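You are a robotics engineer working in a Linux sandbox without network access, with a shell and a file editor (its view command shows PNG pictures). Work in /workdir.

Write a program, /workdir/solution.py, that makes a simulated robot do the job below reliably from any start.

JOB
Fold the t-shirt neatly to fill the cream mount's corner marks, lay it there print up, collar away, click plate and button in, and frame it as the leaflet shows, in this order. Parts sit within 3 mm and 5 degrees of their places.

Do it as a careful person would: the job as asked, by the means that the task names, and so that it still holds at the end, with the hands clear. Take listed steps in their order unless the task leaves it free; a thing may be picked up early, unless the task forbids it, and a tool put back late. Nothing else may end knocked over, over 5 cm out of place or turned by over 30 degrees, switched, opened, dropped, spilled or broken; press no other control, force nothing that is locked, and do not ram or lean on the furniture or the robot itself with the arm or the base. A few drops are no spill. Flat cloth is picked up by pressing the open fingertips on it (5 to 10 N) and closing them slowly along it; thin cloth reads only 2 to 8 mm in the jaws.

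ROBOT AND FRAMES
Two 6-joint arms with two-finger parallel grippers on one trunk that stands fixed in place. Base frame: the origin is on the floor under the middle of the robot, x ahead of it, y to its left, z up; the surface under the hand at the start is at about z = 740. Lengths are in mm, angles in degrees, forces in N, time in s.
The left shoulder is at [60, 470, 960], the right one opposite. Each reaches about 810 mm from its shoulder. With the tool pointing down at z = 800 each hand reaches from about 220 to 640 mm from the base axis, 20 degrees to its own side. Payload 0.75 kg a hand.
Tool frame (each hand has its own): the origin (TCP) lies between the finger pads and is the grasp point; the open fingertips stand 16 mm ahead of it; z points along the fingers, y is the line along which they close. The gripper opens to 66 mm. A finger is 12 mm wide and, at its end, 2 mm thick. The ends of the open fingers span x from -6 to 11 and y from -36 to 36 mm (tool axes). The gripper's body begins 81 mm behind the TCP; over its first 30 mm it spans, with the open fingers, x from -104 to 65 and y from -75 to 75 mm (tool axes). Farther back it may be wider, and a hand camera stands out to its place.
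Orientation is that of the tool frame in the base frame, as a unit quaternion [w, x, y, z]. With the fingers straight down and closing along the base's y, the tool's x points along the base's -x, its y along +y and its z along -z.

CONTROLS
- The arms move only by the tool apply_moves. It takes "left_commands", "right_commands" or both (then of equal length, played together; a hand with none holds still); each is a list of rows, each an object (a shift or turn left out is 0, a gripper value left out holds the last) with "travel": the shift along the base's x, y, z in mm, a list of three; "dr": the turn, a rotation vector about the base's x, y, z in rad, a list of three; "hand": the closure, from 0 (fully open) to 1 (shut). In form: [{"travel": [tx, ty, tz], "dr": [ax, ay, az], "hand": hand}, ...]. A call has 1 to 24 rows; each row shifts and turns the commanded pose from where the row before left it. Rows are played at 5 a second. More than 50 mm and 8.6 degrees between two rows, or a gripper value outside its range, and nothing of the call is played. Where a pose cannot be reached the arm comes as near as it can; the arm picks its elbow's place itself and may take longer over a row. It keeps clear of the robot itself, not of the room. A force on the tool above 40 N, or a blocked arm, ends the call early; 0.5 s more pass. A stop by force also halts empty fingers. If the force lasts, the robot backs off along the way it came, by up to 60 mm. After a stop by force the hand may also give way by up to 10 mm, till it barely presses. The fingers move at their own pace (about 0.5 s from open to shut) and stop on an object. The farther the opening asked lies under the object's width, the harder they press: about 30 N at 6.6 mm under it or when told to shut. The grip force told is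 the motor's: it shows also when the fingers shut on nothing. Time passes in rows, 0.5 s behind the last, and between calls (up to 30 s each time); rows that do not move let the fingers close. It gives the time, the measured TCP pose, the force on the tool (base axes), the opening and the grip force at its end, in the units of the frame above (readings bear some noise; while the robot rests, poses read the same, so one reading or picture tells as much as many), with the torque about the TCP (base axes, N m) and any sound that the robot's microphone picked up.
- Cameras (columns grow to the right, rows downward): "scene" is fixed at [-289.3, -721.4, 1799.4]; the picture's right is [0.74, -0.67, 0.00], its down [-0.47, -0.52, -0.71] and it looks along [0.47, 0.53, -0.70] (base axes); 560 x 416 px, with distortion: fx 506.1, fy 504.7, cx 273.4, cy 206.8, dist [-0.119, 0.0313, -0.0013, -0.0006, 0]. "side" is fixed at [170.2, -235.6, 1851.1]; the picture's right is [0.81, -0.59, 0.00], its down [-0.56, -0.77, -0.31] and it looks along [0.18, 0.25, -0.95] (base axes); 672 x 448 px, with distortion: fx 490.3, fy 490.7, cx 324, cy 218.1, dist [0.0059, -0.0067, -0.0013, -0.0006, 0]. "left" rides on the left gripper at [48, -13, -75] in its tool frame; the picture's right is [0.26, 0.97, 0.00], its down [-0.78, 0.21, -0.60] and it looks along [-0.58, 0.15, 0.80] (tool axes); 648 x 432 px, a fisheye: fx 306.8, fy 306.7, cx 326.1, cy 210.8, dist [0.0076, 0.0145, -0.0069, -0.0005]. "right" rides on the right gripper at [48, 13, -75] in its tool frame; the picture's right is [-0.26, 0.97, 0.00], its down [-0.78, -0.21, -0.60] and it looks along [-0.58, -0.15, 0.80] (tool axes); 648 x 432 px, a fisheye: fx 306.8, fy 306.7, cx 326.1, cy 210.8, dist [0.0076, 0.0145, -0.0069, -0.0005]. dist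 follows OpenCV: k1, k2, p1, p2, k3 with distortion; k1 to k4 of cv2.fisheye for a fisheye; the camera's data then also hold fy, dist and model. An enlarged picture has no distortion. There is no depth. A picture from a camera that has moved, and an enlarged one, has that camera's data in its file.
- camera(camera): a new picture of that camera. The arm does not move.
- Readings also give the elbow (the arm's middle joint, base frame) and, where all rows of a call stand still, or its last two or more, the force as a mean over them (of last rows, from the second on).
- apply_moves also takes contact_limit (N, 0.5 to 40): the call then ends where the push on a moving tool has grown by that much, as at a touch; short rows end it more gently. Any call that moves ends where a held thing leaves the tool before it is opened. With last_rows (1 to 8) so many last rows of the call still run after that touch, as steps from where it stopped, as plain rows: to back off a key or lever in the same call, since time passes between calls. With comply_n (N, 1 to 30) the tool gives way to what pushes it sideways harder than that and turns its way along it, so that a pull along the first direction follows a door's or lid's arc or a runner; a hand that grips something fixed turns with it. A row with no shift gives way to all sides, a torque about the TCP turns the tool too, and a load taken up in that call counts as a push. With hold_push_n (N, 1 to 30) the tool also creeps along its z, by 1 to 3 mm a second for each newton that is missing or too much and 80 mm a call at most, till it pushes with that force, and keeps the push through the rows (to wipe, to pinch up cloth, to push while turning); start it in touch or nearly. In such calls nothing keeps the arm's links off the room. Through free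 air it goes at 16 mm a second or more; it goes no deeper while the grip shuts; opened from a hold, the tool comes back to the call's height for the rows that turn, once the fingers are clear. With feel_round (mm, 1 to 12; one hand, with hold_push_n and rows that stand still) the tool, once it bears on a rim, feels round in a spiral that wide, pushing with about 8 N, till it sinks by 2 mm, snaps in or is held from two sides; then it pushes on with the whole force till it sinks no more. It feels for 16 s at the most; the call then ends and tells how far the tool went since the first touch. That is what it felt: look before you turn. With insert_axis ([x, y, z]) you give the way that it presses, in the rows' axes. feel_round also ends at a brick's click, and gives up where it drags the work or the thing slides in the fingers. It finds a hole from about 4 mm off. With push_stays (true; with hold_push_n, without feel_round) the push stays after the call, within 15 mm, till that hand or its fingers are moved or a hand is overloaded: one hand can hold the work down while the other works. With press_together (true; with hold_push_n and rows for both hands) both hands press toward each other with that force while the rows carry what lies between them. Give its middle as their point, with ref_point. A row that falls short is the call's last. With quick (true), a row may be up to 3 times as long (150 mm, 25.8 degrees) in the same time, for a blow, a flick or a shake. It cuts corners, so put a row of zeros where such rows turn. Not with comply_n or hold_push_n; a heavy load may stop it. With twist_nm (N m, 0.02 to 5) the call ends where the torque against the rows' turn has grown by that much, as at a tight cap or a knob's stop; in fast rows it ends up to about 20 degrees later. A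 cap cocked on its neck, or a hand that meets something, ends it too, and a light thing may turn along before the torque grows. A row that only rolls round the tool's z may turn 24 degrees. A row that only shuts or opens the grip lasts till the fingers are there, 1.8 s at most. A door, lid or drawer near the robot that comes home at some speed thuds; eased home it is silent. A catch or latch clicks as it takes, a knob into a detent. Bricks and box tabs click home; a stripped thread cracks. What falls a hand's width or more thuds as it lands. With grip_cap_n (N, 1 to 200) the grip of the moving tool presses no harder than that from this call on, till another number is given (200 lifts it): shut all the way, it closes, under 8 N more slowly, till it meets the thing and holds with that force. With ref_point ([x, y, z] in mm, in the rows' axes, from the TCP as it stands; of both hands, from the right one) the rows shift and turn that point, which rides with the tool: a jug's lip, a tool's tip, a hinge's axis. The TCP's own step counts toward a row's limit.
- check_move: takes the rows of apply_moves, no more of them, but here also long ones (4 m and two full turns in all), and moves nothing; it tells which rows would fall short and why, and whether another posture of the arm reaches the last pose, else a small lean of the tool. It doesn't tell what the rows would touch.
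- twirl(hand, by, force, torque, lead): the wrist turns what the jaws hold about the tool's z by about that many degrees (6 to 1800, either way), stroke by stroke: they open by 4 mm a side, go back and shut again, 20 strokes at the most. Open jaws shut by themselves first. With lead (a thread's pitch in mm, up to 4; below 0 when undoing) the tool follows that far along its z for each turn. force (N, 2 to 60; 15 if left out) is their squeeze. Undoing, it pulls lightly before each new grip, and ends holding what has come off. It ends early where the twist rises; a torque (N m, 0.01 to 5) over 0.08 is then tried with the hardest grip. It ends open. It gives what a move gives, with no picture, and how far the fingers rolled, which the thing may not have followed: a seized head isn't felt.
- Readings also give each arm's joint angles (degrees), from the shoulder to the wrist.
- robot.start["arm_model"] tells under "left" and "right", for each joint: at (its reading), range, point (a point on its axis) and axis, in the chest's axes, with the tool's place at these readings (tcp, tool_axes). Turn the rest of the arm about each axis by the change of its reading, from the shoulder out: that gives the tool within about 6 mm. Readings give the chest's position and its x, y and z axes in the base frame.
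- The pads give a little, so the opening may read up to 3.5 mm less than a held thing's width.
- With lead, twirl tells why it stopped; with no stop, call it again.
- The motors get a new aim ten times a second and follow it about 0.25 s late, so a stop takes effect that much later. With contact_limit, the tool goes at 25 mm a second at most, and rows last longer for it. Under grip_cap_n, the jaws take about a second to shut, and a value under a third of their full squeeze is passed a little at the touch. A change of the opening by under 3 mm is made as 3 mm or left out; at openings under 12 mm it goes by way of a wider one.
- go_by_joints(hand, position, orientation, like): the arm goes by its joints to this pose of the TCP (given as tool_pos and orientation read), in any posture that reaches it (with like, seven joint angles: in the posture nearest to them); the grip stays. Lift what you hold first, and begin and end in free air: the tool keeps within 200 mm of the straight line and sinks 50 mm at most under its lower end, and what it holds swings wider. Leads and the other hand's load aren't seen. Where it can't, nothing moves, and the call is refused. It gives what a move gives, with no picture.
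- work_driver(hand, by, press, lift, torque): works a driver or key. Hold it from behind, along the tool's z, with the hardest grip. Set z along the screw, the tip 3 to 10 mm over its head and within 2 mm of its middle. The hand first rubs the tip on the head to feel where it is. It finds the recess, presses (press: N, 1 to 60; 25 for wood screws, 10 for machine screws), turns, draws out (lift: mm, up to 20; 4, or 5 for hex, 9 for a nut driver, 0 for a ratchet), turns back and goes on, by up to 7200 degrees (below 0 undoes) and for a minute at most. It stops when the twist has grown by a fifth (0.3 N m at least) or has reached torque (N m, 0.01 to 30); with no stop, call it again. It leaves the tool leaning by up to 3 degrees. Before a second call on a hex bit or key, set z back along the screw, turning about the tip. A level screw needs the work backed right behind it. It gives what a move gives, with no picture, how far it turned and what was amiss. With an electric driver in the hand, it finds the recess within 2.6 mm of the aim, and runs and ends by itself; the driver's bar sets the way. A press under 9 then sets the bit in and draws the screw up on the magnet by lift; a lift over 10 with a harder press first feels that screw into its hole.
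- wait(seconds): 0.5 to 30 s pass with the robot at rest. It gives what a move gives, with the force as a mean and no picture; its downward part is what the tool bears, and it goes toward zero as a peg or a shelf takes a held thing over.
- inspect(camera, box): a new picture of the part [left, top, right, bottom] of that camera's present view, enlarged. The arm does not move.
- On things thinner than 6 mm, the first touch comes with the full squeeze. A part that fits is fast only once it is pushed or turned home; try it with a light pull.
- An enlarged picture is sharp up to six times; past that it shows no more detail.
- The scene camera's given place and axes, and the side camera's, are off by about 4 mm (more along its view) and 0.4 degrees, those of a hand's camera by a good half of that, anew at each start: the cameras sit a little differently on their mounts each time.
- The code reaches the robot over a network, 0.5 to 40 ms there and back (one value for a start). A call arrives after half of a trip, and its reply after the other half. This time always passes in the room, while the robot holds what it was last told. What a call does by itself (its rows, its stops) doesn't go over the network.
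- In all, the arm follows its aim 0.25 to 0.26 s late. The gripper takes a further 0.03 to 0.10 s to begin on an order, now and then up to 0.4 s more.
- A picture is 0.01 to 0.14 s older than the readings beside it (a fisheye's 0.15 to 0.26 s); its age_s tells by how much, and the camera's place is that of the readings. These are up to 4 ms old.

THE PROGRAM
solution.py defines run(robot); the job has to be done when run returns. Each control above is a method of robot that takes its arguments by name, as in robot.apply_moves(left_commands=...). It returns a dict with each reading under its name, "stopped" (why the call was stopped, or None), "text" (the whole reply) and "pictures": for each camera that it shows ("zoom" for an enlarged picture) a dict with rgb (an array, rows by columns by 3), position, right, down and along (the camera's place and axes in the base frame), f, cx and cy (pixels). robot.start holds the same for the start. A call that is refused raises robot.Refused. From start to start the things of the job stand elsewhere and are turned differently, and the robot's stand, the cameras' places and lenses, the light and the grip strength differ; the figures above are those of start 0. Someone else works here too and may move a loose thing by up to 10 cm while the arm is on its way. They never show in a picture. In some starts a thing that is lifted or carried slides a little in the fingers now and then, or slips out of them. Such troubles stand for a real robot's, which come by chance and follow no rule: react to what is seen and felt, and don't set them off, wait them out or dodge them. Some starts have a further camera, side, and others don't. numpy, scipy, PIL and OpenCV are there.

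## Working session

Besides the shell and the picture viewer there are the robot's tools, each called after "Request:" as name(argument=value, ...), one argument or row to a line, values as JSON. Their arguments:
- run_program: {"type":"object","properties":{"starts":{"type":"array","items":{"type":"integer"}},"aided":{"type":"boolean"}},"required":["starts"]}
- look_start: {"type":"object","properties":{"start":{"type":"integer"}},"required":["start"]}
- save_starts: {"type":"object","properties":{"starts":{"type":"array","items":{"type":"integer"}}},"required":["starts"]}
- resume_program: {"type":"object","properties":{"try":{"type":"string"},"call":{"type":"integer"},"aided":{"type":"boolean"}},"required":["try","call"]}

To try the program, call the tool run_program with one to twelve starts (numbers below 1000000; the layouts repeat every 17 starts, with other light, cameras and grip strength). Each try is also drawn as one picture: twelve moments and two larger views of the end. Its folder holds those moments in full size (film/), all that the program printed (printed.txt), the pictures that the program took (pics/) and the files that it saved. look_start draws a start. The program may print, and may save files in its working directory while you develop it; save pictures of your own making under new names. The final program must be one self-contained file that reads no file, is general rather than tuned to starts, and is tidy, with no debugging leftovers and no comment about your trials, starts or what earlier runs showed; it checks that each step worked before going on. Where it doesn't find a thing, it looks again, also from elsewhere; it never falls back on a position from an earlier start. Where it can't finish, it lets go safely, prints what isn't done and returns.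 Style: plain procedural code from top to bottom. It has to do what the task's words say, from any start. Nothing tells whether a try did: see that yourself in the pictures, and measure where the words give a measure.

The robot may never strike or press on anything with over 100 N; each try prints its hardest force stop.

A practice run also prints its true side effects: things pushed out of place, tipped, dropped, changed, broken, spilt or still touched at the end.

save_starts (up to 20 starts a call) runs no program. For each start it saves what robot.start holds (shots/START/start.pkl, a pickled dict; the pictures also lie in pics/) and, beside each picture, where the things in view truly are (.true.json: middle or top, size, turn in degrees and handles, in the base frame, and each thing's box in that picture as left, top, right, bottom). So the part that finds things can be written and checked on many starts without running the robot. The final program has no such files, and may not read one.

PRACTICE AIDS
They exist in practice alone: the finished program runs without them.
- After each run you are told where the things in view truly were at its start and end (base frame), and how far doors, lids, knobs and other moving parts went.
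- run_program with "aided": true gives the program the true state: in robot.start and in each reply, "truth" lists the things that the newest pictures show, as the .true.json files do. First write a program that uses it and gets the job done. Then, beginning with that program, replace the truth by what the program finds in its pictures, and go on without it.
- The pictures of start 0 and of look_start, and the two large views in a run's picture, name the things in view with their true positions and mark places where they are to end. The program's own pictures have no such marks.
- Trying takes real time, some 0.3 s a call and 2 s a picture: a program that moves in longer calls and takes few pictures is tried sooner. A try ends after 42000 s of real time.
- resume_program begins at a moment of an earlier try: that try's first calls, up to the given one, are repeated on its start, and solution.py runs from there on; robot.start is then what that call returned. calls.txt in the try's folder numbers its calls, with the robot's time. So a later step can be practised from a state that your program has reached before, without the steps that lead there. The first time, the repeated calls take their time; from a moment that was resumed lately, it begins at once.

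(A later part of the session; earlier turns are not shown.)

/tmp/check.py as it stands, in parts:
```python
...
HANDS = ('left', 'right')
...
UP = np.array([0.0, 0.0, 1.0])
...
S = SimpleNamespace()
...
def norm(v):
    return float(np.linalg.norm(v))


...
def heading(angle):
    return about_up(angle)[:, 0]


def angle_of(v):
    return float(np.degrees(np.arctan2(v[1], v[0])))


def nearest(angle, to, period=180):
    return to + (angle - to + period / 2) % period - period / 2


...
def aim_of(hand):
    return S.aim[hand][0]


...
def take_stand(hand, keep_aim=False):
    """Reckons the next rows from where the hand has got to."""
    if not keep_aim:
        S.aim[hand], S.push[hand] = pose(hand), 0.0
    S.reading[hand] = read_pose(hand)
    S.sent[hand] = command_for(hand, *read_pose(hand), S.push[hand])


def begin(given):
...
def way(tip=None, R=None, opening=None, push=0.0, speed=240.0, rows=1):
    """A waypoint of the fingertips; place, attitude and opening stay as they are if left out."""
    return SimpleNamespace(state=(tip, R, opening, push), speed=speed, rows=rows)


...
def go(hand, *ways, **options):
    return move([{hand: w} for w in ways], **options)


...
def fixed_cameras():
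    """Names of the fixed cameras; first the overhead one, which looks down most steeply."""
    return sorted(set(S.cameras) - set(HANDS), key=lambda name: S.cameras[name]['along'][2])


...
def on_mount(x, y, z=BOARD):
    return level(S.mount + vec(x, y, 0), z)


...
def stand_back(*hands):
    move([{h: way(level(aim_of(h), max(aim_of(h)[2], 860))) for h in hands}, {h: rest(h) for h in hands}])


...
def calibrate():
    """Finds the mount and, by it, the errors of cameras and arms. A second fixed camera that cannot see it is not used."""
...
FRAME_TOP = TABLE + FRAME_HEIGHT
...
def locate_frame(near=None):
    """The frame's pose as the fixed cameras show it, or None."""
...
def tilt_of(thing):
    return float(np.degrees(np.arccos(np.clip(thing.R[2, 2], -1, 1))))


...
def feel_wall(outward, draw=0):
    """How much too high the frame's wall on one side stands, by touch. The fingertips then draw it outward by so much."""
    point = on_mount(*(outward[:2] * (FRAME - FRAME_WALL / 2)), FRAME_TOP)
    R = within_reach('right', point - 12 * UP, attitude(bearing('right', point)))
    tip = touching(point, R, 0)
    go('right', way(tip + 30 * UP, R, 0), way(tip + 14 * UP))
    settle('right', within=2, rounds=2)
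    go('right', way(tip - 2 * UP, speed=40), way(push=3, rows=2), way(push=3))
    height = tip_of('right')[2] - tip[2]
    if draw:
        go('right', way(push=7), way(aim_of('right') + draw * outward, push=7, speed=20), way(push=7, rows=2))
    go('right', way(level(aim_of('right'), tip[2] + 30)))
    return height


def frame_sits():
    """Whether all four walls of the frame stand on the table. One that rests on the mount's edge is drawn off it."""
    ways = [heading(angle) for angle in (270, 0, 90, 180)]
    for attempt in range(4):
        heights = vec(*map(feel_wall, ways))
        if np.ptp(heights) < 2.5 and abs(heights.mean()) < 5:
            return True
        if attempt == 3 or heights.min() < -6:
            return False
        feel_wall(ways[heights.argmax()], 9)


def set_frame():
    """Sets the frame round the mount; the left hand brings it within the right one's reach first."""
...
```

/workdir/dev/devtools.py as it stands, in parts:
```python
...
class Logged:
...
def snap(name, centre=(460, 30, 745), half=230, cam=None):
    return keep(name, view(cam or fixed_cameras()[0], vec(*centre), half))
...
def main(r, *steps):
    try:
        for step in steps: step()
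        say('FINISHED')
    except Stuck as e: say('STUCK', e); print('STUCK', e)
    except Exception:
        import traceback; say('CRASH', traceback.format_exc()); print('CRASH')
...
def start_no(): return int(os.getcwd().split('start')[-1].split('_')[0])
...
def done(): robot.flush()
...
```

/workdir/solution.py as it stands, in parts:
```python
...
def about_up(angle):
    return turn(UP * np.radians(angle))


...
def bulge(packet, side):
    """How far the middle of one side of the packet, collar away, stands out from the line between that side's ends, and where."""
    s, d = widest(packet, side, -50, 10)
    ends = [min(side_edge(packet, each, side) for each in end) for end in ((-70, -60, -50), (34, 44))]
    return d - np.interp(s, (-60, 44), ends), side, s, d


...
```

```bash
cd /workdir && cat > /tmp/g.py <<'EOF'
exec(open('/workdir/dev/an.py').read())
d='runs/090_start698/pics/'
def load(f):
    c=json.load(open(f)); c={k:(np.array(v) if isinstance(v,list) else v) for k,v in c.items()}
    c['rgb']=np.ascontiguousarray(cv2.imread(f[:-5]+'.png')[:,:,::-1]); return c
a=cv2.resize(cv2.imread(d+'309_zoom.png'),None,fx=1,fy=1); b=cv2.imread(d+'310_zoom.png')
f=cv2.imread(glob.glob('runs/090_start698/film/*424s.png')[0]); print(a.shape,b.shape,f.shape)
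h,w=f.shape[:2]; f=f[int(h*.33):int(h*.75),int(w*.38):int(w*.75)]
H=560; ims=[cv2.resize(x,(int(x.shape[1]*H/x.shape[0]),H),interpolation=cv2.INTER_CUBIC) for x in (a,b,f)]
cv2.imwrite('/tmp/m.png',np.hstack(ims))
EOF
python3 /tmp/g.py; grep -n "^FRAME\|^HELD\|^LYING\|HELD, " solution.py; sed -n '/^def move(/,/^# ---/p' solution.py
```

```text
(448, 672, 3) (414, 560, 3) (400, 640, 3)
717:FRAME, FRAME_WALL, FRAME_HEIGHT = vec(150.5, 110.5), 13.6, 48.0
718:FRAME_TOP = TABLE + FRAME_HEIGHT
722:LYING, HELD = vec(8, 8, 0.1, 0.001, 0.001, 0.05), vec(8, 8, 8, 0.05, 0.05, 0.05)
def move(legs, **options):
    """Plays the legs, going on past any step that falls short. False if the robot was stopped."""
    steps = plan(legs)
    hands = list(steps[0])
    while steps:
        rows = [(index, row) for index, step in enumerate(steps) for row in rows_for(step)]
        for played in (rows[first:first + 24] for first in range(0, len(rows), 24)):
            reply = note(robot.apply_moves(**{h + '_commands': [row[h] for _, row in played] for h in hands}, **options))
            short = re.search(r'out of reach.*?row (\d+)', reply['text'])
            if short or reply['stopped']:
                break
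        for h in hands:
            take_stand(h, keep_aim=not reply['stopped'])
        if reply['stopped']:
            return False
        steps = steps[played[int(short[1]) - 1 if short else -1][0] + 1:]
    return True


def go(hand, *ways, **options):
    return move([{hand: w} for w in ways], **options)


def go_both(*pairs, **options):
    return move([dict(zip(HANDS, pair)) for pair in pairs], **options)


def settle(*hands, within=1.5, degrees=1.0, rounds=3):
    """Goes on toward their aims till the hands rest there."""
    for _ in range(rounds):
        off = [h for h in hands if norm((aim_of(h) - tip_of(h)) * (1, 1, 0.6)) > within
               or np.degrees(norm(rotvec(S.aim[h][1] @ pose(h)[1].T))) > degrees]
        if not off or not move([{h: way() for h in off}]):
            break


def home_in(hand, tip, R, within=0.6):
    """Comes down to a pose, each time by the same way, so that the joints' friction errs alike and can be allowed for."""
    aside = 5 * heading(bearing(hand, tip) + 135)
    for _ in range(3):
        go(hand, way(tip + aside + 8 * UP, R), way(), way(tip + 8 * UP), way(tip, speed=20))
        if norm((tip_of(hand) - tip)[:2]) < within:
            break
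    S.aim[hand] = level(tip_of(hand), tip[2]), pose(hand)[1]


# ---------------------------------------------------------------- cameras
```

View /tmp/m.png

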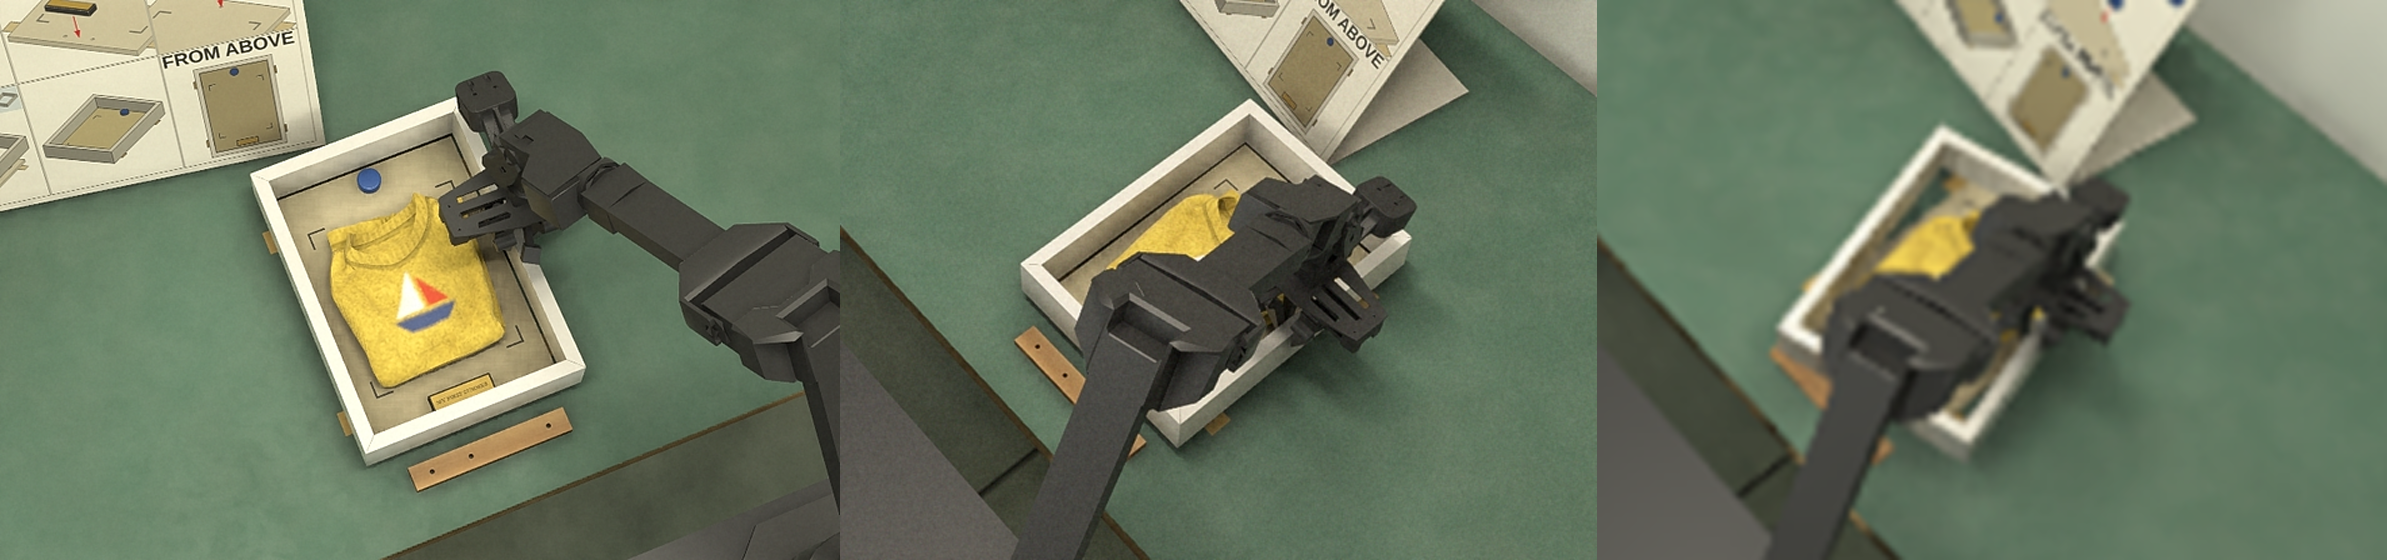

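```bash
cd /workdir; for f in runs/*/log.txt; do n=$(grep -c "^walls" $f); if [ $n -gt 1 ]; then echo "== $f"; grep -E "^(down|walls|sits|FINISHED|STUCK)" $f | cut -c1-110 | head -14; fi; done | tail -90; echo; python3 - <<'EOF'
import glob,re
n=0;two=[]
for f in sorted(glob.glob('/workdir/runs/0[5678]*/log.txt')):
    L=[l for l in open(f) if l.startswith(('down','walls'))]
    if L: n+=1
    d=[l for l in L if l.startswith('down')]
    if len(d)>=2:
        z=[float(re.findall(r'[-\d.]+',l.split(']')[0])[2]) for l in d[:2]]
        if z[1]>42.5: two.append((f.split('/')[3],z,[l.strip() for l in L if l.startswith('walls')][:1]))
print(n); [print(t) for t in two]
EOF
```

```text
sits True (array([ 1.5, -0.5, 39.4]), 0.2, 0.0)
walls [-0.8 -0.6 -0.6 -0.4]
sits True
FINISHED
== runs/075_start528/log.txt
down [-1.4 -2.3 -1.3] 750.2 [12.3  8.2]
down [1.2 0.1 3.1] 743.6 [0. 0.]
down [ 2.1 -0.4  0.4] 747.0 [10.3  3.6]
down [ 1.2 -0.2 39.5] [ 0.1 -0.4 -0.2]
walls [-0.5 -0.4 -0.4 -0.3]
sits True (array([ 1. ,  0.3, 39.5]), 0.2, -0.0)
walls [ 4.3 -1.   4.1 -0.5]
walls [-0.7 -0.4 -0.3 -0.3]
sits True
FINISHED
== runs/075_start529/log.txt
down [ 1.2 -2.1  1. ] 747.5 [0. 0.]
down [ 1.4 -1.9  1.5] 747.6 [7.4 8. ]
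down [ 2.1 -0.2 -0.2] 746.8 [0. 0.]
down [ 0.4 -1.6  0.3] 747.4 [10.8 -1.4]
down [-0.2 -0.3 39.3] [-0.  -0.4  0.1]
walls [-1.2 -1.2 -0.3 -0.7]
sits True (array([ 0.2, -0.3, 39.3]), 0.2, 0.1)
walls [-1.2 -1.3 -0.5 -0.3]
sits True
FINISHED
== runs/075_start530/log.txt
down [-1.  -0.7  1.3] 746.0 [0. 0.]
down [-0.9 -0.8 -1.5] 749.2 [0. 0.]
down [-0.   0.9  0.2] 747.2 [ 9.6 -5.2]
down [ 0.8 -0.  41.2] [-0.  -0.  -0.3]
walls [-3.9 -4.5 -4.6 -3.7]
sits False (array([ 0.8,  1.5, 41.2]), 0.2, -0.2)
down [ 0.6  0.4 41.2] [ 0.2 -0.3  0.1]
walls [-3.9 -4.5 -4.5 -3.7]
sits False (array([ 1.1,  1.6, 41.1]), 0.2, 0.1)
down [ 2.5  0.  45.7] [ 0.2 -0.6  0.3]
down [ 3.1  0.2 44.8] [ 0.1 -0.6 -0.1]
walls [-4.  -4.3 -4.6 -4. ]
sits False (array([-0.5,  1.9, 41. ]), 0.2, -0.1)
down [ 0.6 -1.  41.2] [ 0.1 -0.3 -0.1]
== runs/075_start531/log.txt
down [0.8 0.2 0.6] 747.3 [0. 0.]
down [-1.9 -1.1 -0.4] 748.4 [7.4 8. ]
down [-0.7  0.7 -0.1] 749.0 [0. 0.]
down [-0.3  0.5  0.2] 747.9 [10.4 -3.4]
down [ 0.5  0.  39.4] [ 0.2 -0.1  0. ]
walls [-0.3  0.1 -0.4 -0.7]
sits True (array([ 0.7,  1.5, 40.2]), 0.3, -0.0)
walls [ 8.7  0.  -0.3 -0.9]
walls [-0.3 -0.1 -0.3 -1. ]
sits True
FINISHED
== runs/075_start532/log.txt
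down [0.2 1.2 0.5] 740.5 [ 8.7 -0. ]
down [ 1.8 -1.1 -9.3] 749.6 [-27.8   6.7]
down [-0.8 -1.1  0.9] 745.3 [0. 0.]
down [ 0.8 -1.6  0.9] 746.2 [10.9 -0.3]
down [ 0.3  0.2 41.4] [ 0.1  0.1 -0.3]
walls [-0.8 -0.4 -0.  -0.3]
sits True (array([ 0.4, -0. , 42.1]), 0.6, -0.1)
walls [-0.9 -0.4 -0.  -0.1]
sits True
FINISHED
== runs/075_start533/log.txt
down [0.3 1.1 1.5] 745.8 [0. 0.]
down [0.7 0.  1. ] 747.2 [7.4 8. ]
down [-1.1 -0.6 -0. ] 747.4 [0. 0.]
down [ 1.3 -1.7  0.1] 746.9 [0. 0.]
down [-1.8  0.9  0.3] 746.6 [0. 0.]
down [-0.5 -0.5  1. ] 746.1 [0. 0.]
down [ 0.6 -0.9 -0. ] 747.1 [0. 0.]
down [ 0.8 -0.4  0.7] 747.5 [10.9 -0.2]
down [ 0.5 -0.1 -2.6] 745.5 [14.2 -2.5]
down [-1.5  0.  -0.1] 748.7 [10.9 -0.1]
down [ 0.9 -0.4 43.1] [-0.  -0.3  0. ]
down [ 1.8 -0.6 43.1] [ 0.4 -0.2 -0.1]
walls [3.4 3.2 3.5 3.6]
sits True (array([ 0.2,  0.3, 40.2]), 0.6, 0.4)
== runs/075_start534/log.txt
down [-0.5 -0.7 -0.8] 747.5 [0. 0.]
down [-1.2  0.6 -0. ] 747.0 [0. 0.]
down [ 1.2 -1.6  0.2] 747.4 [ 6.9 -8.5]
down [ 1.3  1.4 45.9] [ 0.1 -0.6  0.1]
down [ 3.4  1.4 41.7] [ 0.1 -0.9  0. ]
walls [-0.9 -0.9 -1.  -0.8]
sits True (array([ 0.4,  0.1, 41.2]), 0.1, 0.2)
walls [-0.9 -0.9 -1.  -0.9]
sits True
FINISHED

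145
```

```bash
cd /workdir && python3 - <<'EOF'
import glob,re,numpy as np
A=[];none=0
for f in sorted(glob.glob('/workdir/runs/0[5678]*/log.txt')):
    for l in open(f):
        if l.startswith('sits True '):
            if 'None' in l: none+=1; continue
            v=[float(x) for x in re.findall(r'-?\d+\.?\d*',l.replace('float64',''))]
            if len(v)==5: A.append(v)
A=np.array(A); print(len(A),'none',none,'max off',np.hypot(A[:,0],A[:,1]).max().round(1),'max yaw',abs(A[:,4]).max())
p='dev/p_5frame.py'; s=open(p).read()
s=s.replace('''def frame_sits():
    """Whether all four walls of the frame stand on the table. One that rests on the mount's edge is drawn off it."""
    ways = [heading(angle) for angle in (270, 0, 90, 180)]
    for attempt in range(4):
''','''def frame_astray():
    """Whether the cameras show the frame so far off its place that the fingers would miss its walls."""
    stand_back('right')
    seen = locate_frame(SimpleNamespace(top=on_mount(0, 0, FRAME_TOP), R=np.eye(3)))
    say('astray', seen and (seen.top - S.mount, round(tilt_of(seen), 1), round(nearest(angle_of(seen.R[:, 0]), 0), 1)))
    return seen and (norm((seen.top - S.mount)[:2]) > 7 or abs(nearest(angle_of(seen.R[:, 0]), 0)) > 3)


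def frame_sits():
    """Whether all four walls of the frame stand on the table. One that rests on the mount's edge is drawn off it."""
    ways = [heading(angle) for angle in (270, 0, 90, 180)]
    for attempt in range(4):
        if frame_astray():
            return False
''')
open(p,'w').write(s)
EOF
diff old/dev21/p_5frame.py dev/p_5frame.py; sed -n '/^def nearest/,/^def level/p;/^def note/,/^def command_for/p' dev/base.py dev/p_1vision.py
cat > dev/reframe.txt <<'EOF'
def run(r):
    global robot
    np.set_printoptions(precision=1, suppress=True, linewidth=200)
    s = start_no(); d = glob.glob('/workdir/runs/090_start%d/pics/' % s)[0]
    def load(f):
        c = json.load(open(f)); c = {k: (np.array(v) if isinstance(v, list) else v) for k, v in c.items()}
        c['rgb'] = np.ascontiguousarray(cv2.imread(f[:-5] + '.png')[:, :, ::-1]); return c
    rep = r.wait(seconds=0.5)
    L = Logged(r); L.start = {**rep, 'pictures': {os.path.basename(f)[4:-5]: load(f) for f in glob.glob(d + '000_*.json') if 'true' not in f}}
    begin(L)
    def f():
        if rep['time_s'] < 60:
            calibrate()
            pickle.dump({k: getattr(S, k) for k in ('arm_error', 'lens_error', 'mount')}, open('cal.pkl', 'wb'))
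            return
        vars(S).update(pickle.load(open(sorted(glob.glob('/workdir/runs/*_start%d/cal.pkl' % s))[-1], 'rb')))
        S.watched, S.shirt_laid = S.mount, True
        S.edge, S.lane = max(S.mount[0] - 225, 270), np.clip(0, S.mount[1] + 240, S.mount[1] + 420)
        S.frame = SimpleNamespace(top=on_mount(0, 0, FRAME_TOP), R=np.eye(3))
        for h in HANDS: take_stand(h)
        for name in fixed_cameras(): snap('before', S.mount, 230, name)
        sits = frame_sits(); stand_back('right'); say('first', sits)
        if not sits: set_frame()
        for name in fixed_cameras(): snap('after', S.mount, 230, name)
    main(r, f); done()
EOF
tools/t /tmp/check.py; tools/b < dev/reframe.txt
```

```text
21 none 0 max off 2.3 max yaw 0.6
115a116,123
> def frame_astray():
>     """Whether the cameras show the frame so far off its place that the fingers would miss its walls."""
>     stand_back('right')
>     seen = locate_frame(SimpleNamespace(top=on_mount(0, 0, FRAME_TOP), R=np.eye(3)))
>     say('astray', seen and (seen.top - S.mount, round(tilt_of(seen), 1), round(nearest(angle_of(seen.R[:, 0]), 0), 1)))
>     return seen and (norm((seen.top - S.mount)[:2]) > 7 or abs(nearest(angle_of(seen.R[:, 0]), 0)) > 3)
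> 
> 
119a128,129
>         if frame_astray():
>             return False
def nearest(angle, to, period=180):
    return to + (angle - to + period / 2) % period - period / 2


def level(p, z=TABLE):
def note(reply):
    S.now.update({k: v for k, v in reply.items() if k != 'pictures'})
    S.clicks += bool(re.search(r'heard.*(snap|click)', reply['text']))
    return reply


def command_for(hand, p, R, push):
2143 lines; longest 145
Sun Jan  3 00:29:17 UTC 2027
```

Request:
resume_program(
  try="090_start698",
  call=1,
)

```text
start 698: the program ran to its end; ended at 40 s after 25 calls; force stops 0; side effects: none; picture: runs/091_start698/film.png
truly, at the start (base frame, mm): yellow baby t-shirt middle [513.0, 73.0, 763.0], its own corners (two of the hem, then the upper outer ends) [[569.0, 24.0, 775.0], [417.0, 22.0, 742.0], [499.0, 168.0, 741.0], [588.0, 41.0, 767.0]], the middle of its top edge [579.0, 28.0, 742.0], 25% lying open; open box frame middle [546.0, 376.0, 764.0], turned -80.0 degrees; keepsake plate middle [593.0, -114.0, 748.0], turned -100.0 degrees; keepsake button middle [363.0, -365.0, 748.0], turned 170.0 degrees; peg holder middle [333.0, -253.0, 744.0], turned -90.0 degrees
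truly, at the end (base frame, mm): yellow baby t-shirt middle [513.0, 73.0, 763.0], its own corners (two of the hem, then the upper outer ends) [[569.0, 24.0, 775.0], [417.0, 22.0, 742.0], [499.0, 168.0, 741.0], [588.0, 41.0, 767.0]], the middle of its top edge [579.0, 28.0, 742.0], 25% lying open; open box frame middle [546.0, 376.0, 764.0], turned -80.0 degrees; keepsake plate middle [593.0, -114.0, 748.0], turned -100.0 degrees; keepsake button middle [363.0, -365.0, 748.0], turned 170.0 degrees
```

```bash
cd /workdir; ls runs/091_start698 | head; grep -v "^#" runs/091_start698/log.txt | tail -5 | cut -c1-200
```

```text
cal.pkl
calls.txt
film
film.png
log.txt
pics
printed.txt
shots
solution.py
state
FINISHED
```

Request:
resume_program(
  try="090_start698",
  call=281,
)

```text
start 698: the program ran to its end; ended at 526 s after 95 calls; force stops 1, the hardest at 50 N; side effects: none; picture: runs/092_start698/film.png
truly, at the start (base frame, mm): yellow baby t-shirt middle [513.0, 73.0, 763.0], its own corners (two of the hem, then the upper outer ends) [[569.0, 24.0, 775.0], [417.0, 22.0, 742.0], [499.0, 168.0, 741.0], [588.0, 41.0, 767.0]], the middle of its top edge [579.0, 28.0, 742.0], 25% lying open; open box frame middle [546.0, 376.0, 764.0], turned -80.0 degrees; keepsake plate middle [593.0, -114.0, 748.0], turned -100.0 degrees; keepsake button middle [363.0, -365.0, 748.0], turned 170.0 degrees; peg holder middle [333.0, -253.0, 744.0], turned -90.0 degrees
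truly, at the end (base frame, mm): yellow baby t-shirt middle [501.0, -246.0, 762.0], its own corners (two of the hem, then the upper outer ends) [[582.0, -246.0, 763.0], [583.0, -267.0, 760.0], [499.0, -268.0, 758.0], [512.0, -216.0, 758.0]], the middle of its top edge [577.0, -241.0, 764.0], 26% lying open; open box frame middle [511.0, -246.0, 764.0], turned -90.0 degrees; keepsake plate middle [391.0, -247.0, 750.0], turned -90.0 degrees; keepsake button middle [629.0, -248.0, 751.0], turned 169.0 degrees
```

```bash
cd /workdir; r=runs/092_start698; grep -E "^(astray|walls|first|frame|air|down|sits|FINISHED|STUCK|CRASH|UNREACH)|STOP" $r/log.txt | cut -c1-190; python3 - <<'EOF'
import cv2,glob,numpy as np
fs=sorted(glob.glob('/workdir/runs/092_start698/v_*before*.png'))+sorted(glob.glob('/workdir/runs/092_start698/v_*astray*.png'))[:2]+sorted(glob.glob('/workdir/runs/092_start698/v_*after*.png'))
print(fs)
ims=[cv2.resize(cv2.imread(f),(520,360),interpolation=cv2.INTER_AREA) for f in fs]
while len(ims)%2: ims.append(ims[0]*0)
cv2.imwrite('/tmp/m.png',np.hstack([np.vstack(ims[i:i+2]) for i in range(0,len(ims),2)]))
EOF
```

```text
astray (array([ 5.5,  1.3, 46. ]), 1.5, -0.0)
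walls [ 4.5 -1.   5.1  9. ]
#27 apply_moves {'right_commands': 6} real 1.0/26 t=453.0 | r [367, -246, 797] e[8.1, 1.7, 11.1] F[-2, -1, -1] g0.0 ['stopped in row 2 (right hand): the force on the tool passed its limit at
astray (array([ 8.1,  0.4, 46.1]), 1.6, 0.2)
first False
frame right [ 517.1 -248.   795.6] 0.2 1.6
air 50 (array([ 0.2, -0.4, 86.7]), array([ 0.2, -0.4, -3. ]), array([-0.8, -0.4, -0.2]))
air 30 (array([ 1.1, -0.3, 68.4]), array([-0. ,  0.2,  0.1]), array([ 0. , -0. , -0.3]))
air 16 (array([ 0.2,  0.4, 55.7]), array([-0.3, -0.3,  0.2]), array([-0.1, -0.3,  0. ]))
down [ 2.3  0.7 46. ] [ 0.2 -0.3 -0.1]
down [ 2.1  0.5 45.4] [ 0.1 -1.   0.1]
astray (array([ 1.1,  1.3, 41.2]), 0.3, 0.1)
walls [-0.2  0.2  0.  -0.3]
sits True (array([ 0.8,  1.1, 41.8]), 0.0, 0.0)
FINISHED
['/workdir/runs/092_start698/v_001_before.png', '/workdir/runs/092_start698/v_002_before.png', '/workdir/runs/092_start698/v_004_frameastray.png', '/workdir/runs/092_start698/v_005_frameastray2.png', '/workdir/runs/092_start698/v_093_after.png', '/workdir/runs/092_start698/v_094_after.png']
```

View /tmp/m.png

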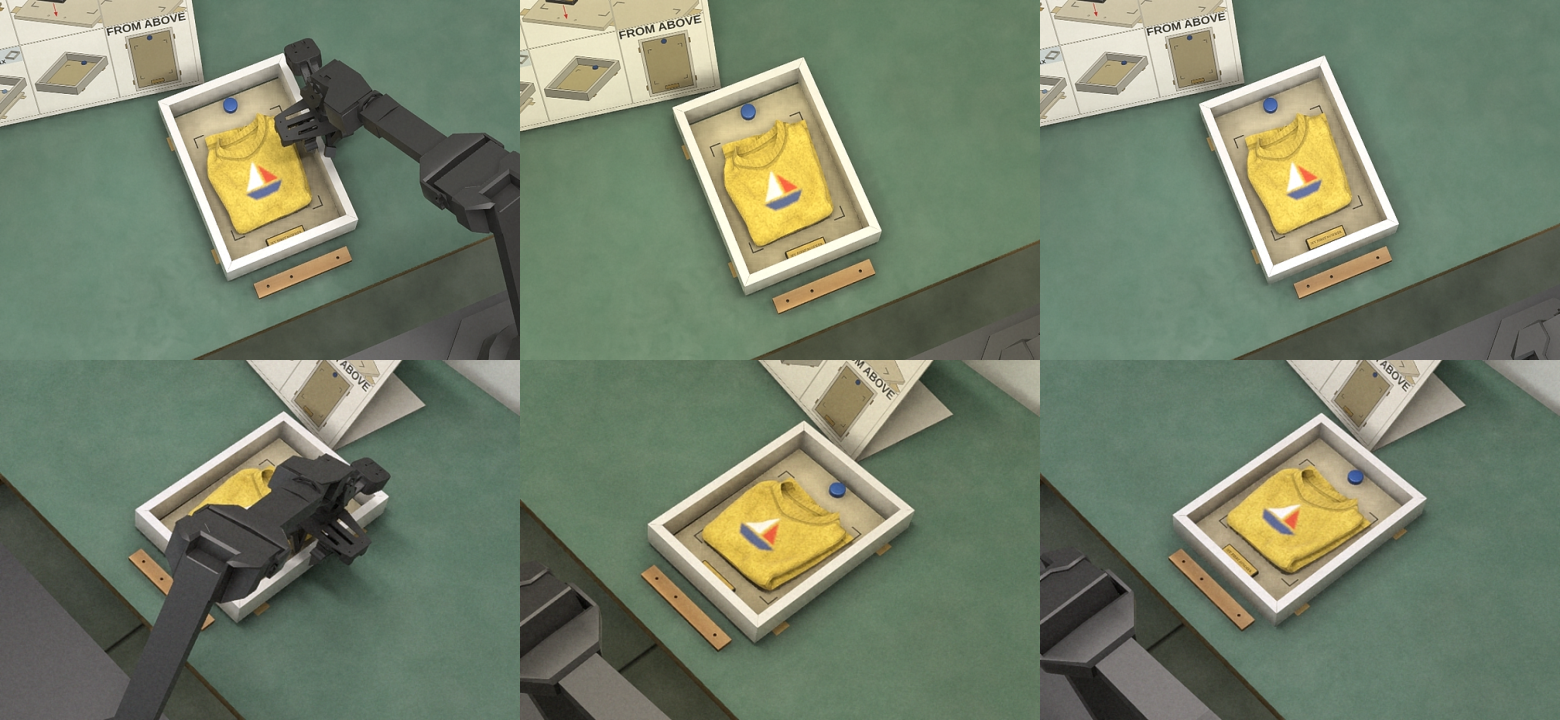

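```bash
cd /workdir && grep -B5 -A2 "STOP" runs/092_start698/log.txt | cut -c1-150 && python3 - <<'EOF'
p='dev/p_5frame.py'; s=open(p).read()
old="""        go('right', way(push=7), way(aim_of('right') + draw * outward, push=7, speed=20), way(push=7, rows=2))
"""
new="""        top = tip + (height - 2) * UP
        go('right', way(top, push=7), way(top + draw * outward, push=7, speed=20), way(push=7, rows=2))
"""
assert s.count(old)==1
open(p,'w').write(s.replace(old,new))
EOF
tools/t /tmp/check.py; tools/b < dev/reframe.txt
```

```text
#23 apply_moves {'right_commands': 1} real 0.7/22 t=448.8 | r [368, -249, 804] e[0.2, -1.8, -14.4] F[-2, 0, -6] g0.0
walls [ 4.5 -1.   5.1  9. ]
#24 apply_moves {'right_commands': 2} real 0.8/23 t=449.8 | r [369, -246, 807] e[1.0, 1.2, 4.7] F[2, 1, 3] g0.0
#25 apply_moves {'right_commands': 1} real 0.5/23 t=450.6 | r [368, -247, 802] e[-0.3, 0.1, -0.5] F[2, 1, 4] g0.0
#26 apply_moves {'right_commands': 5} real 1.4/25 t=452.1 | r [368, -247, 797] e[0.2, 0.4, 11.2] F[-5, -2, 33] g0.0
#27 apply_moves {'right_commands': 6} real 1.0/26 t=453.0 | r [367, -246, 797] e[8.1, 1.7, 11.1] F[-2, -1, -1] g0.0 ['stopped in row 2 (right hand): t
#28 apply_moves {'right_commands': 1} real 0.5/26 t=453.8 | r [368, -246, 813] e[0.5, -0.8, -4.8] F[-2, -1, -6] g0.0
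#29 apply_moves {'right_commands': 17} real 2.5/29 t=457.8 | r [69, -681, 1043] e[-1.0, -0.7, 3.0] F[1, 5, -5] g0.0
2144 lines; longest 145
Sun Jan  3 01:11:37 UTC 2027
```

Request:
resume_program(
  try="090_start698",
  call=281,
)

```text
start 698: the program ran to its end; ended at 633 s after 177 calls; force stops 0; side effects: none; picture: runs/093_start698/film.png
truly, at the start (base frame, mm): yellow baby t-shirt middle [513.0, 73.0, 763.0], its own corners (two of the hem, then the upper outer ends) [[569.0, 24.0, 775.0], [417.0, 22.0, 742.0], [499.0, 168.0, 741.0], [588.0, 41.0, 767.0]], the middle of its top edge [579.0, 28.0, 742.0], 25% lying open; open box frame middle [546.0, 376.0, 764.0], turned -80.0 degrees; keepsake plate middle [593.0, -114.0, 748.0], turned -100.0 degrees; keepsake button middle [363.0, -365.0, 748.0], turned 170.0 degrees; peg holder middle [333.0, -253.0, 744.0], turned -90.0 degrees
truly, at the end (base frame, mm): yellow baby t-shirt middle [501.0, -246.0, 762.0], its own corners (two of the hem, then the upper outer ends) [[582.0, -246.0, 763.0], [583.0, -267.0, 760.0], [499.0, -268.0, 758.0], [512.0, -216.0, 758.0]], the middle of its top edge [577.0, -241.0, 764.0], 26% lying open; open box frame middle [510.0, -246.0, 764.0], turned -90.0 degrees; keepsake plate middle [391.0, -248.0, 750.0], turned -90.0 degrees; keepsake button middle [629.0, -248.0, 751.0], turned 169.0 degrees
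```

```bash
cd /workdir; r=$(ls -d runs/*_start698 | tail -1); echo $r; grep -E "^(astray|walls|first|frame|air|down|sits|FINISHED|STUCK|CRASH|UNREACH)|STOP" $r/log.txt | cut -c1-190; grep -A7 -m1 "^walls" $r/log.txt | cut -c1-150
```

```text
runs/093_start698
astray (array([ 5.5,  1.4, 46.2]), 1.6, 0.0)
walls [ 4.6 -0.7  5.4  9. ]
astray (array([ 5.9,  1.3, 46. ]), 1.6, -0.1)
walls [ 4.7 -0.9  5.2  8.9]
astray (array([ 5.7,  1.3, 46. ]), 1.6, -0.1)
walls [ 4.5 -0.4  5.2  9.3]
astray (array([ 5.1,  1.2, 45.9]), 1.5, -0.1)
walls [ 4.5 -0.6  5.3  9.2]
first False
frame right [ 514.2 -247.8  795.4] -0.2 1.6
#113 apply_moves {'right_commands': 6} real 1.9/117 t=561.8 | r [512, -353, 831] e[1.2, -0.7, -0.9] F[-11, -3, -1] g0.0 ['stopped in row 5 (right hand): the held thing left the tool; the com
sits False False
frame right [ 509.8 -247.7  790.7] 0.0 0.1
air 50 (array([ 1.4, -0.7, 73.2]), array([  1.4,  -0.4, -13.2]), array([-2.9,  3.2, -0.5]))
air 30 (array([ 0.8,  0.8, 71.1]), array([1.4, 0.7, 1.1]), array([-2.6,  2.3,  0.1]))
air 16 (array([-0.3, -0.4, 54.4]), array([0.1, 0.2, 0.4]), array([-0.6, -0.2, -0.1]))
down [ 3.8 -0.3 45.8] [ 0.2 -0.7 -0.6]
down [ 3.4 -0.2 45.1] [-0.  -0.7 -0.3]
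astray (array([ 0.4,  1.3, 41.5]), 0.0, 0.1)
walls [-0.4  0.2  0.   0. ]
sits True (array([ 0.3,  1.2, 41.6]), 0.0, 0.1)
FINISHED
walls [ 4.6 -0.7  5.4  9. ]
#24 apply_moves {'right_commands': 2} real 0.7/21 t=450.1 | r [368, -246, 806] e[0.2, 1.4, 4.3] F[2, 0, 3] g0.0
#25 apply_moves {'right_commands': 1} real 0.5/22 t=450.8 | r [366, -248, 800] e[-1.5, -0.5, -1.7] F[-8, -5, 2] g0.0
#26 apply_moves {'right_commands': 5} real 1.4/23 t=452.4 | r [369, -246, 797] e[0.9, 0.8, 11.2] F[-8, -4, 30] g0.0
#27 apply_moves {'right_commands': 6} real 1.8/25 t=454.1 | r [369, -247, 797] e[9.7, 0.6, 2.1] F[6, 1, 20] g0.0
#28 apply_moves {'right_commands': 1} real 0.7/25 t=454.9 | r [353, -248, 805] e[-6.2, -0.8, -13.5] F[3, 2, -5] g0.0
#29 apply_moves {'right_commands': 18} real 2.6/28 t=459.1 | r [65, -681, 1043] e[-4.9, -0.6, 3.1] F[0, 5, -5] g0.0
#30 inspect {'camera': 'side', 'box': [231, 78, 446, 280]} real 0.7/29
```

```bash
cd /workdir && sed -i 's/\[:2\]) > 7 or abs(nearest(angle_of(seen.R\[:, 0\]), 0)) > 3)/[:2]) > 4.5 or abs(nearest(angle_of(seen.R[:, 0]), 0)) > 2)/' dev/p_5frame.py && tools/t && python3 -m py_compile solution.py && cp solution.py old/tidy5.py && mkdir -p old/dev22 && cp dev/*.py old/dev22/ && diff old/tidy4.py solution.py; grep -c "say(\|open(\|pickle" solution.py; md5sum solution.py
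```

```text
2144 lines; longest 145
1442c1442,1443
<         go('right', way(push=7), way(aim_of('right') + draw * outward, push=7, speed=20), way(push=7, rows=2))
---
>         top = tip + (height - 2) * UP
>         go('right', way(top, push=7), way(top + draw * outward, push=7, speed=20), way(push=7, rows=2))
1446a1448,1454
> def frame_astray():
>     """Whether the cameras show the frame so far off its place that the fingers would miss its walls."""
>     stand_back('right')
>     seen = locate_frame(SimpleNamespace(top=on_mount(0, 0, FRAME_TOP), R=np.eye(3)))
>     return seen and (norm((seen.top - S.mount)[:2]) > 4.5 or abs(nearest(angle_of(seen.R[:, 0]), 0)) > 2)
> 
> 
1450a1459,1460
>         if frame_astray():
>             return False
0
b862d5d2f57df58239179d91ce3c71c4  solution.py
```

Request:
run_program(
  starts=[695,699,706,715],
)

```text
start 695: the program ran to its end; ended at 581 s after 393 calls; force stops 0; side effects: none; picture: runs/094_start695/film.png
truly, at the start (base frame, mm): yellow baby t-shirt middle [501.0, -27.0, 763.0], its own corners (two of the hem, then the upper outer ends) [[560.0, -72.0, 775.0], [409.0, -84.0, 742.0], [480.0, 68.0, 741.0], [579.0, -53.0, 767.0]], the middle of its top edge [571.0, -68.0, 742.0], 25% lying open; open box frame middle [515.0, 319.0, 764.0], turned -91.0 degrees; keepsake plate middle [286.0, -33.0, 748.0], turned -102.0 degrees; keepsake button middle [300.0, -129.0, 748.0], turned 156.0 degrees; peg holder middle [283.0, -303.0, 744.0], turned -90.0 degrees
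truly, at the end (base frame, mm): yellow baby t-shirt middle [453.0, -301.0, 762.0], its own corners (two of the hem, then the upper outer ends) [[534.0, -307.0, 763.0], [526.0, -319.0, 761.0], [462.0, -348.0, 758.0], [456.0, -219.0, 750.0]], the middle of its top edge [539.0, -295.0, 764.0], 26% lying open; open box frame middle [461.0, -297.0, 764.0], turned -90.0 degrees; keepsake plate middle [341.0, -298.0, 750.0], turned -90.0 degrees; keepsake button middle [579.0, -298.0, 751.0], turned 116.0 degrees
Done.

start 699: the program ran to its end; ended at 546 s after 386 calls; force stops 0; side effects: none; picture: runs/094_start699/film.png
truly, at the start (base frame, mm): yellow baby t-shirt middle [536.0, 28.0, 763.0], its own corners (two of the hem, then the upper outer ends) [[577.0, -33.0, 775.0], [430.0, 4.0, 742.0], [546.0, 125.0, 741.0], [601.0, -21.0, 767.0]], the middle of its top edge [589.0, -32.0, 742.0], 25% lying open; open box frame middle [466.0, 253.0, 764.0], turned -93.0 degrees; keepsake plate middle [317.0, -222.0, 748.0], turned 51.0 degrees; keepsake button middle [371.0, -127.0, 748.0], turned -29.0 degrees; peg holder middle [333.0, -353.0, 744.0], turned -90.0 degrees
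truly, at the end (base frame, mm): yellow baby t-shirt middle [499.0, -350.0, 763.0], its own corners (two of the hem, then the upper outer ends) [[574.0, -340.0, 765.0], [575.0, -356.0, 759.0], [504.0, -384.0, 757.0], [509.0, -343.0, 760.0]], the middle of its top edge [583.0, -348.0, 768.0], 24% lying open; open box frame middle [510.0, -347.0, 764.0], turned -90.0 degrees; keepsake plate middle [391.0, -348.0, 750.0], turned -90.0 degrees; keepsake button middle [629.0, -348.0, 751.0], turned -71.0 degrees
Done.

start 706: the program ran to its end; ended at 470 s after 325 calls; force stops 0; side effects: none; picture: runs/094_start706/film.png
truly, at the start (base frame, mm): yellow baby t-shirt middle [558.0, 34.0, 763.0], its own corners (two of the hem, then the upper outer ends) [[622.0, -3.0, 775.0], [474.0, -34.0, 742.0], [525.0, 126.0, 741.0], [638.0, 18.0, 767.0]], the middle of its top edge [632.0, 3.0, 742.0], 25% lying open; open box frame middle [482.0, 337.0, 764.0], turned 70.0 degrees; keepsake plate middle [387.0, -53.0, 748.0], turned -170.0 degrees; keepsake button middle [286.0, -380.0, 748.0], turned -54.0 degrees; peg holder middle [333.0, -253.0, 744.0], turned -90.0 degrees
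truly, at the end (base frame, mm): yellow baby t-shirt middle [506.0, -251.0, 762.0], its own corners (two of the hem, then the upper outer ends) [[595.0, -216.0, 759.0], [593.0, -291.0, 762.0], [526.0, -272.0, 756.0], [500.0, -205.0, 758.0]], the middle of its top edge [582.0, -241.0, 763.0], 27% lying open; open box frame middle [511.0, -247.0, 764.0], turned 90.0 degrees; keepsake plate middle [391.0, -248.0, 750.0], turned -90.0 degrees; keepsake button middle [629.0, -248.0, 751.0], turned 8.0 degrees
Done.

start 715: the program ran to its end; ended at 395 s after 287 calls; force stops 0; side effects: none; picture: runs/094_start715/film.png
truly, at the start (base frame, mm): yellow baby t-shirt middle [513.0, 73.0, 763.0], its own corners (two of the hem, then the upper outer ends) [[569.0, 24.0, 775.0], [417.0, 23.0, 742.0], [499.0, 169.0, 741.0], [588.0, 41.0, 767.0]], the middle of its top edge [579.0, 28.0, 742.0], 25% lying open; open box frame middle [546.0, 377.0, 764.0], turned -80.0 degrees; keepsake plate middle [593.0, -114.0, 748.0], turned -100.0 degrees; keepsake button middle [363.0, -364.0, 748.0], turned 170.0 degrees; peg holder middle [333.0, -252.0, 744.0], turned -90.0 degrees
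truly, at the end (base frame, mm): yellow baby t-shirt middle [504.0, -254.0, 763.0], its own corners (two of the hem, then the upper outer ends) [[590.0, -246.0, 758.0], [575.0, -272.0, 762.0], [505.0, -313.0, 760.0], [515.0, -255.0, 754.0]], the middle of its top edge [585.0, -241.0, 761.0], 25% lying open; open box frame middle [510.0, -249.0, 764.0], turned -90.0 degrees; keepsake plate middle [391.0, -247.0, 750.0], turned -90.0 degrees; keepsake button middle [629.0, -247.0, 751.0], turned 173.0 degrees
Done.
```

```bash
cd /workdir; md5sum solution.py old/tidy5.py runs/094_start715/solution.py; tools/ends 94 packet; cp /tmp/m.png /tmp/a.png; tools/ends 94 end; python3 - <<'EOF'
import cv2,numpy as np
a,b=cv2.imread('/tmp/a.png'),cv2.imread('/tmp/m.png'); b=cv2.resize(b,(a.shape[1],int(b.shape[0]*a.shape[1]/b.shape[1])))
cv2.imwrite('/tmp/m94.png',np.vstack([a,b]))
EOF
tools/stages 90,94 >/dev/null; cat > /tmp/bump5.py <<'EOF'
exec(open('/workdir/dev/an.py').read())
for s,(run,M,seen) in pickle.load(open('/tmp/stages.pkl','rb')).items():
    if not seen['m']: print(s,'-'); continue
    e=seen['m'][-1]; p=e.b; p.line,p.origin,p.R=e.line,p.middle,about_up(p.yaw)
    print(s,'bulge %.0f'%max(bulge(p,k)[0] for k in (1,-1)),end='; ')
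EOF
python3 /tmp/bump5.py
```

```text
b862d5d2f57df58239179d91ce3c71c4  solution.py
b862d5d2f57df58239179d91ce3c71c4  old/tidy5.py
b862d5d2f57df58239179d91ce3c71c4  runs/094_start715/solution.py
695 368 size 169 x 159 off [-2.7  1.2] yaw 0.6 fill 0.89 beyond marks 5 blue 390
699 358 size 173 x 141 off [-2.1 -2.4] yaw -0.9 fill 0.88 beyond marks -1 blue 444
706 298 size 179 x 160 off [3.  0.3] yaw 0.0 fill 0.87 beyond marks 4 blue 405
715 261 size 167 x 155 off [ 1.2 -2.5] yaw 0.0 fill 0.89 beyond marks 4 blue 448
691 bulge 5; 692 bulge 7; 693 bulge 3; 694 bulge 3; 696 bulge 2; 697 bulge 2; 698 bulge 5; 700 bulge 2; 701 bulge 7; 703 bulge 6; 704 bulge 3; 705 bulge 2; 695 bulge 10; 699 bulge 3; 706 bulge 1; 715 bulge 9; 
```

View /tmp/m94.png

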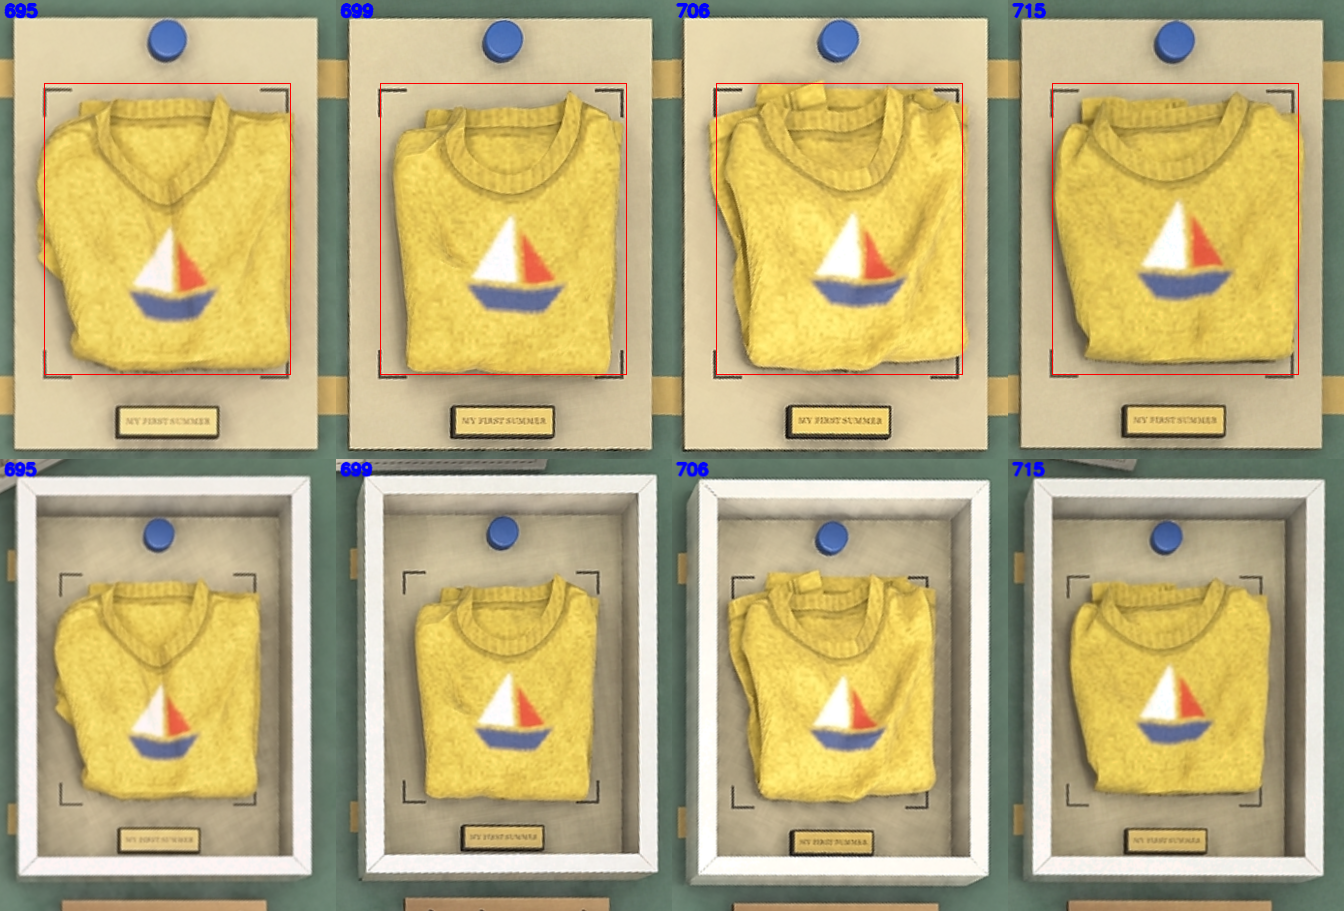

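```bash
cd /workdir && md5sum solution.py old/tidy5.py && python3 -m py_compile solution.py && echo compiles && grep -nE "open\(|pickle|imread|imwrite|np\.(load|save)|\"truth\"|'truth'" solution.py | head; grep -n "^def run" solution.py
```

```text
b862d5d2f57df58239179d91ce3c71c4  solution.py
b862d5d2f57df58239179d91ce3c71c4  old/tidy5.py
compiles
2129:def run(given):
```

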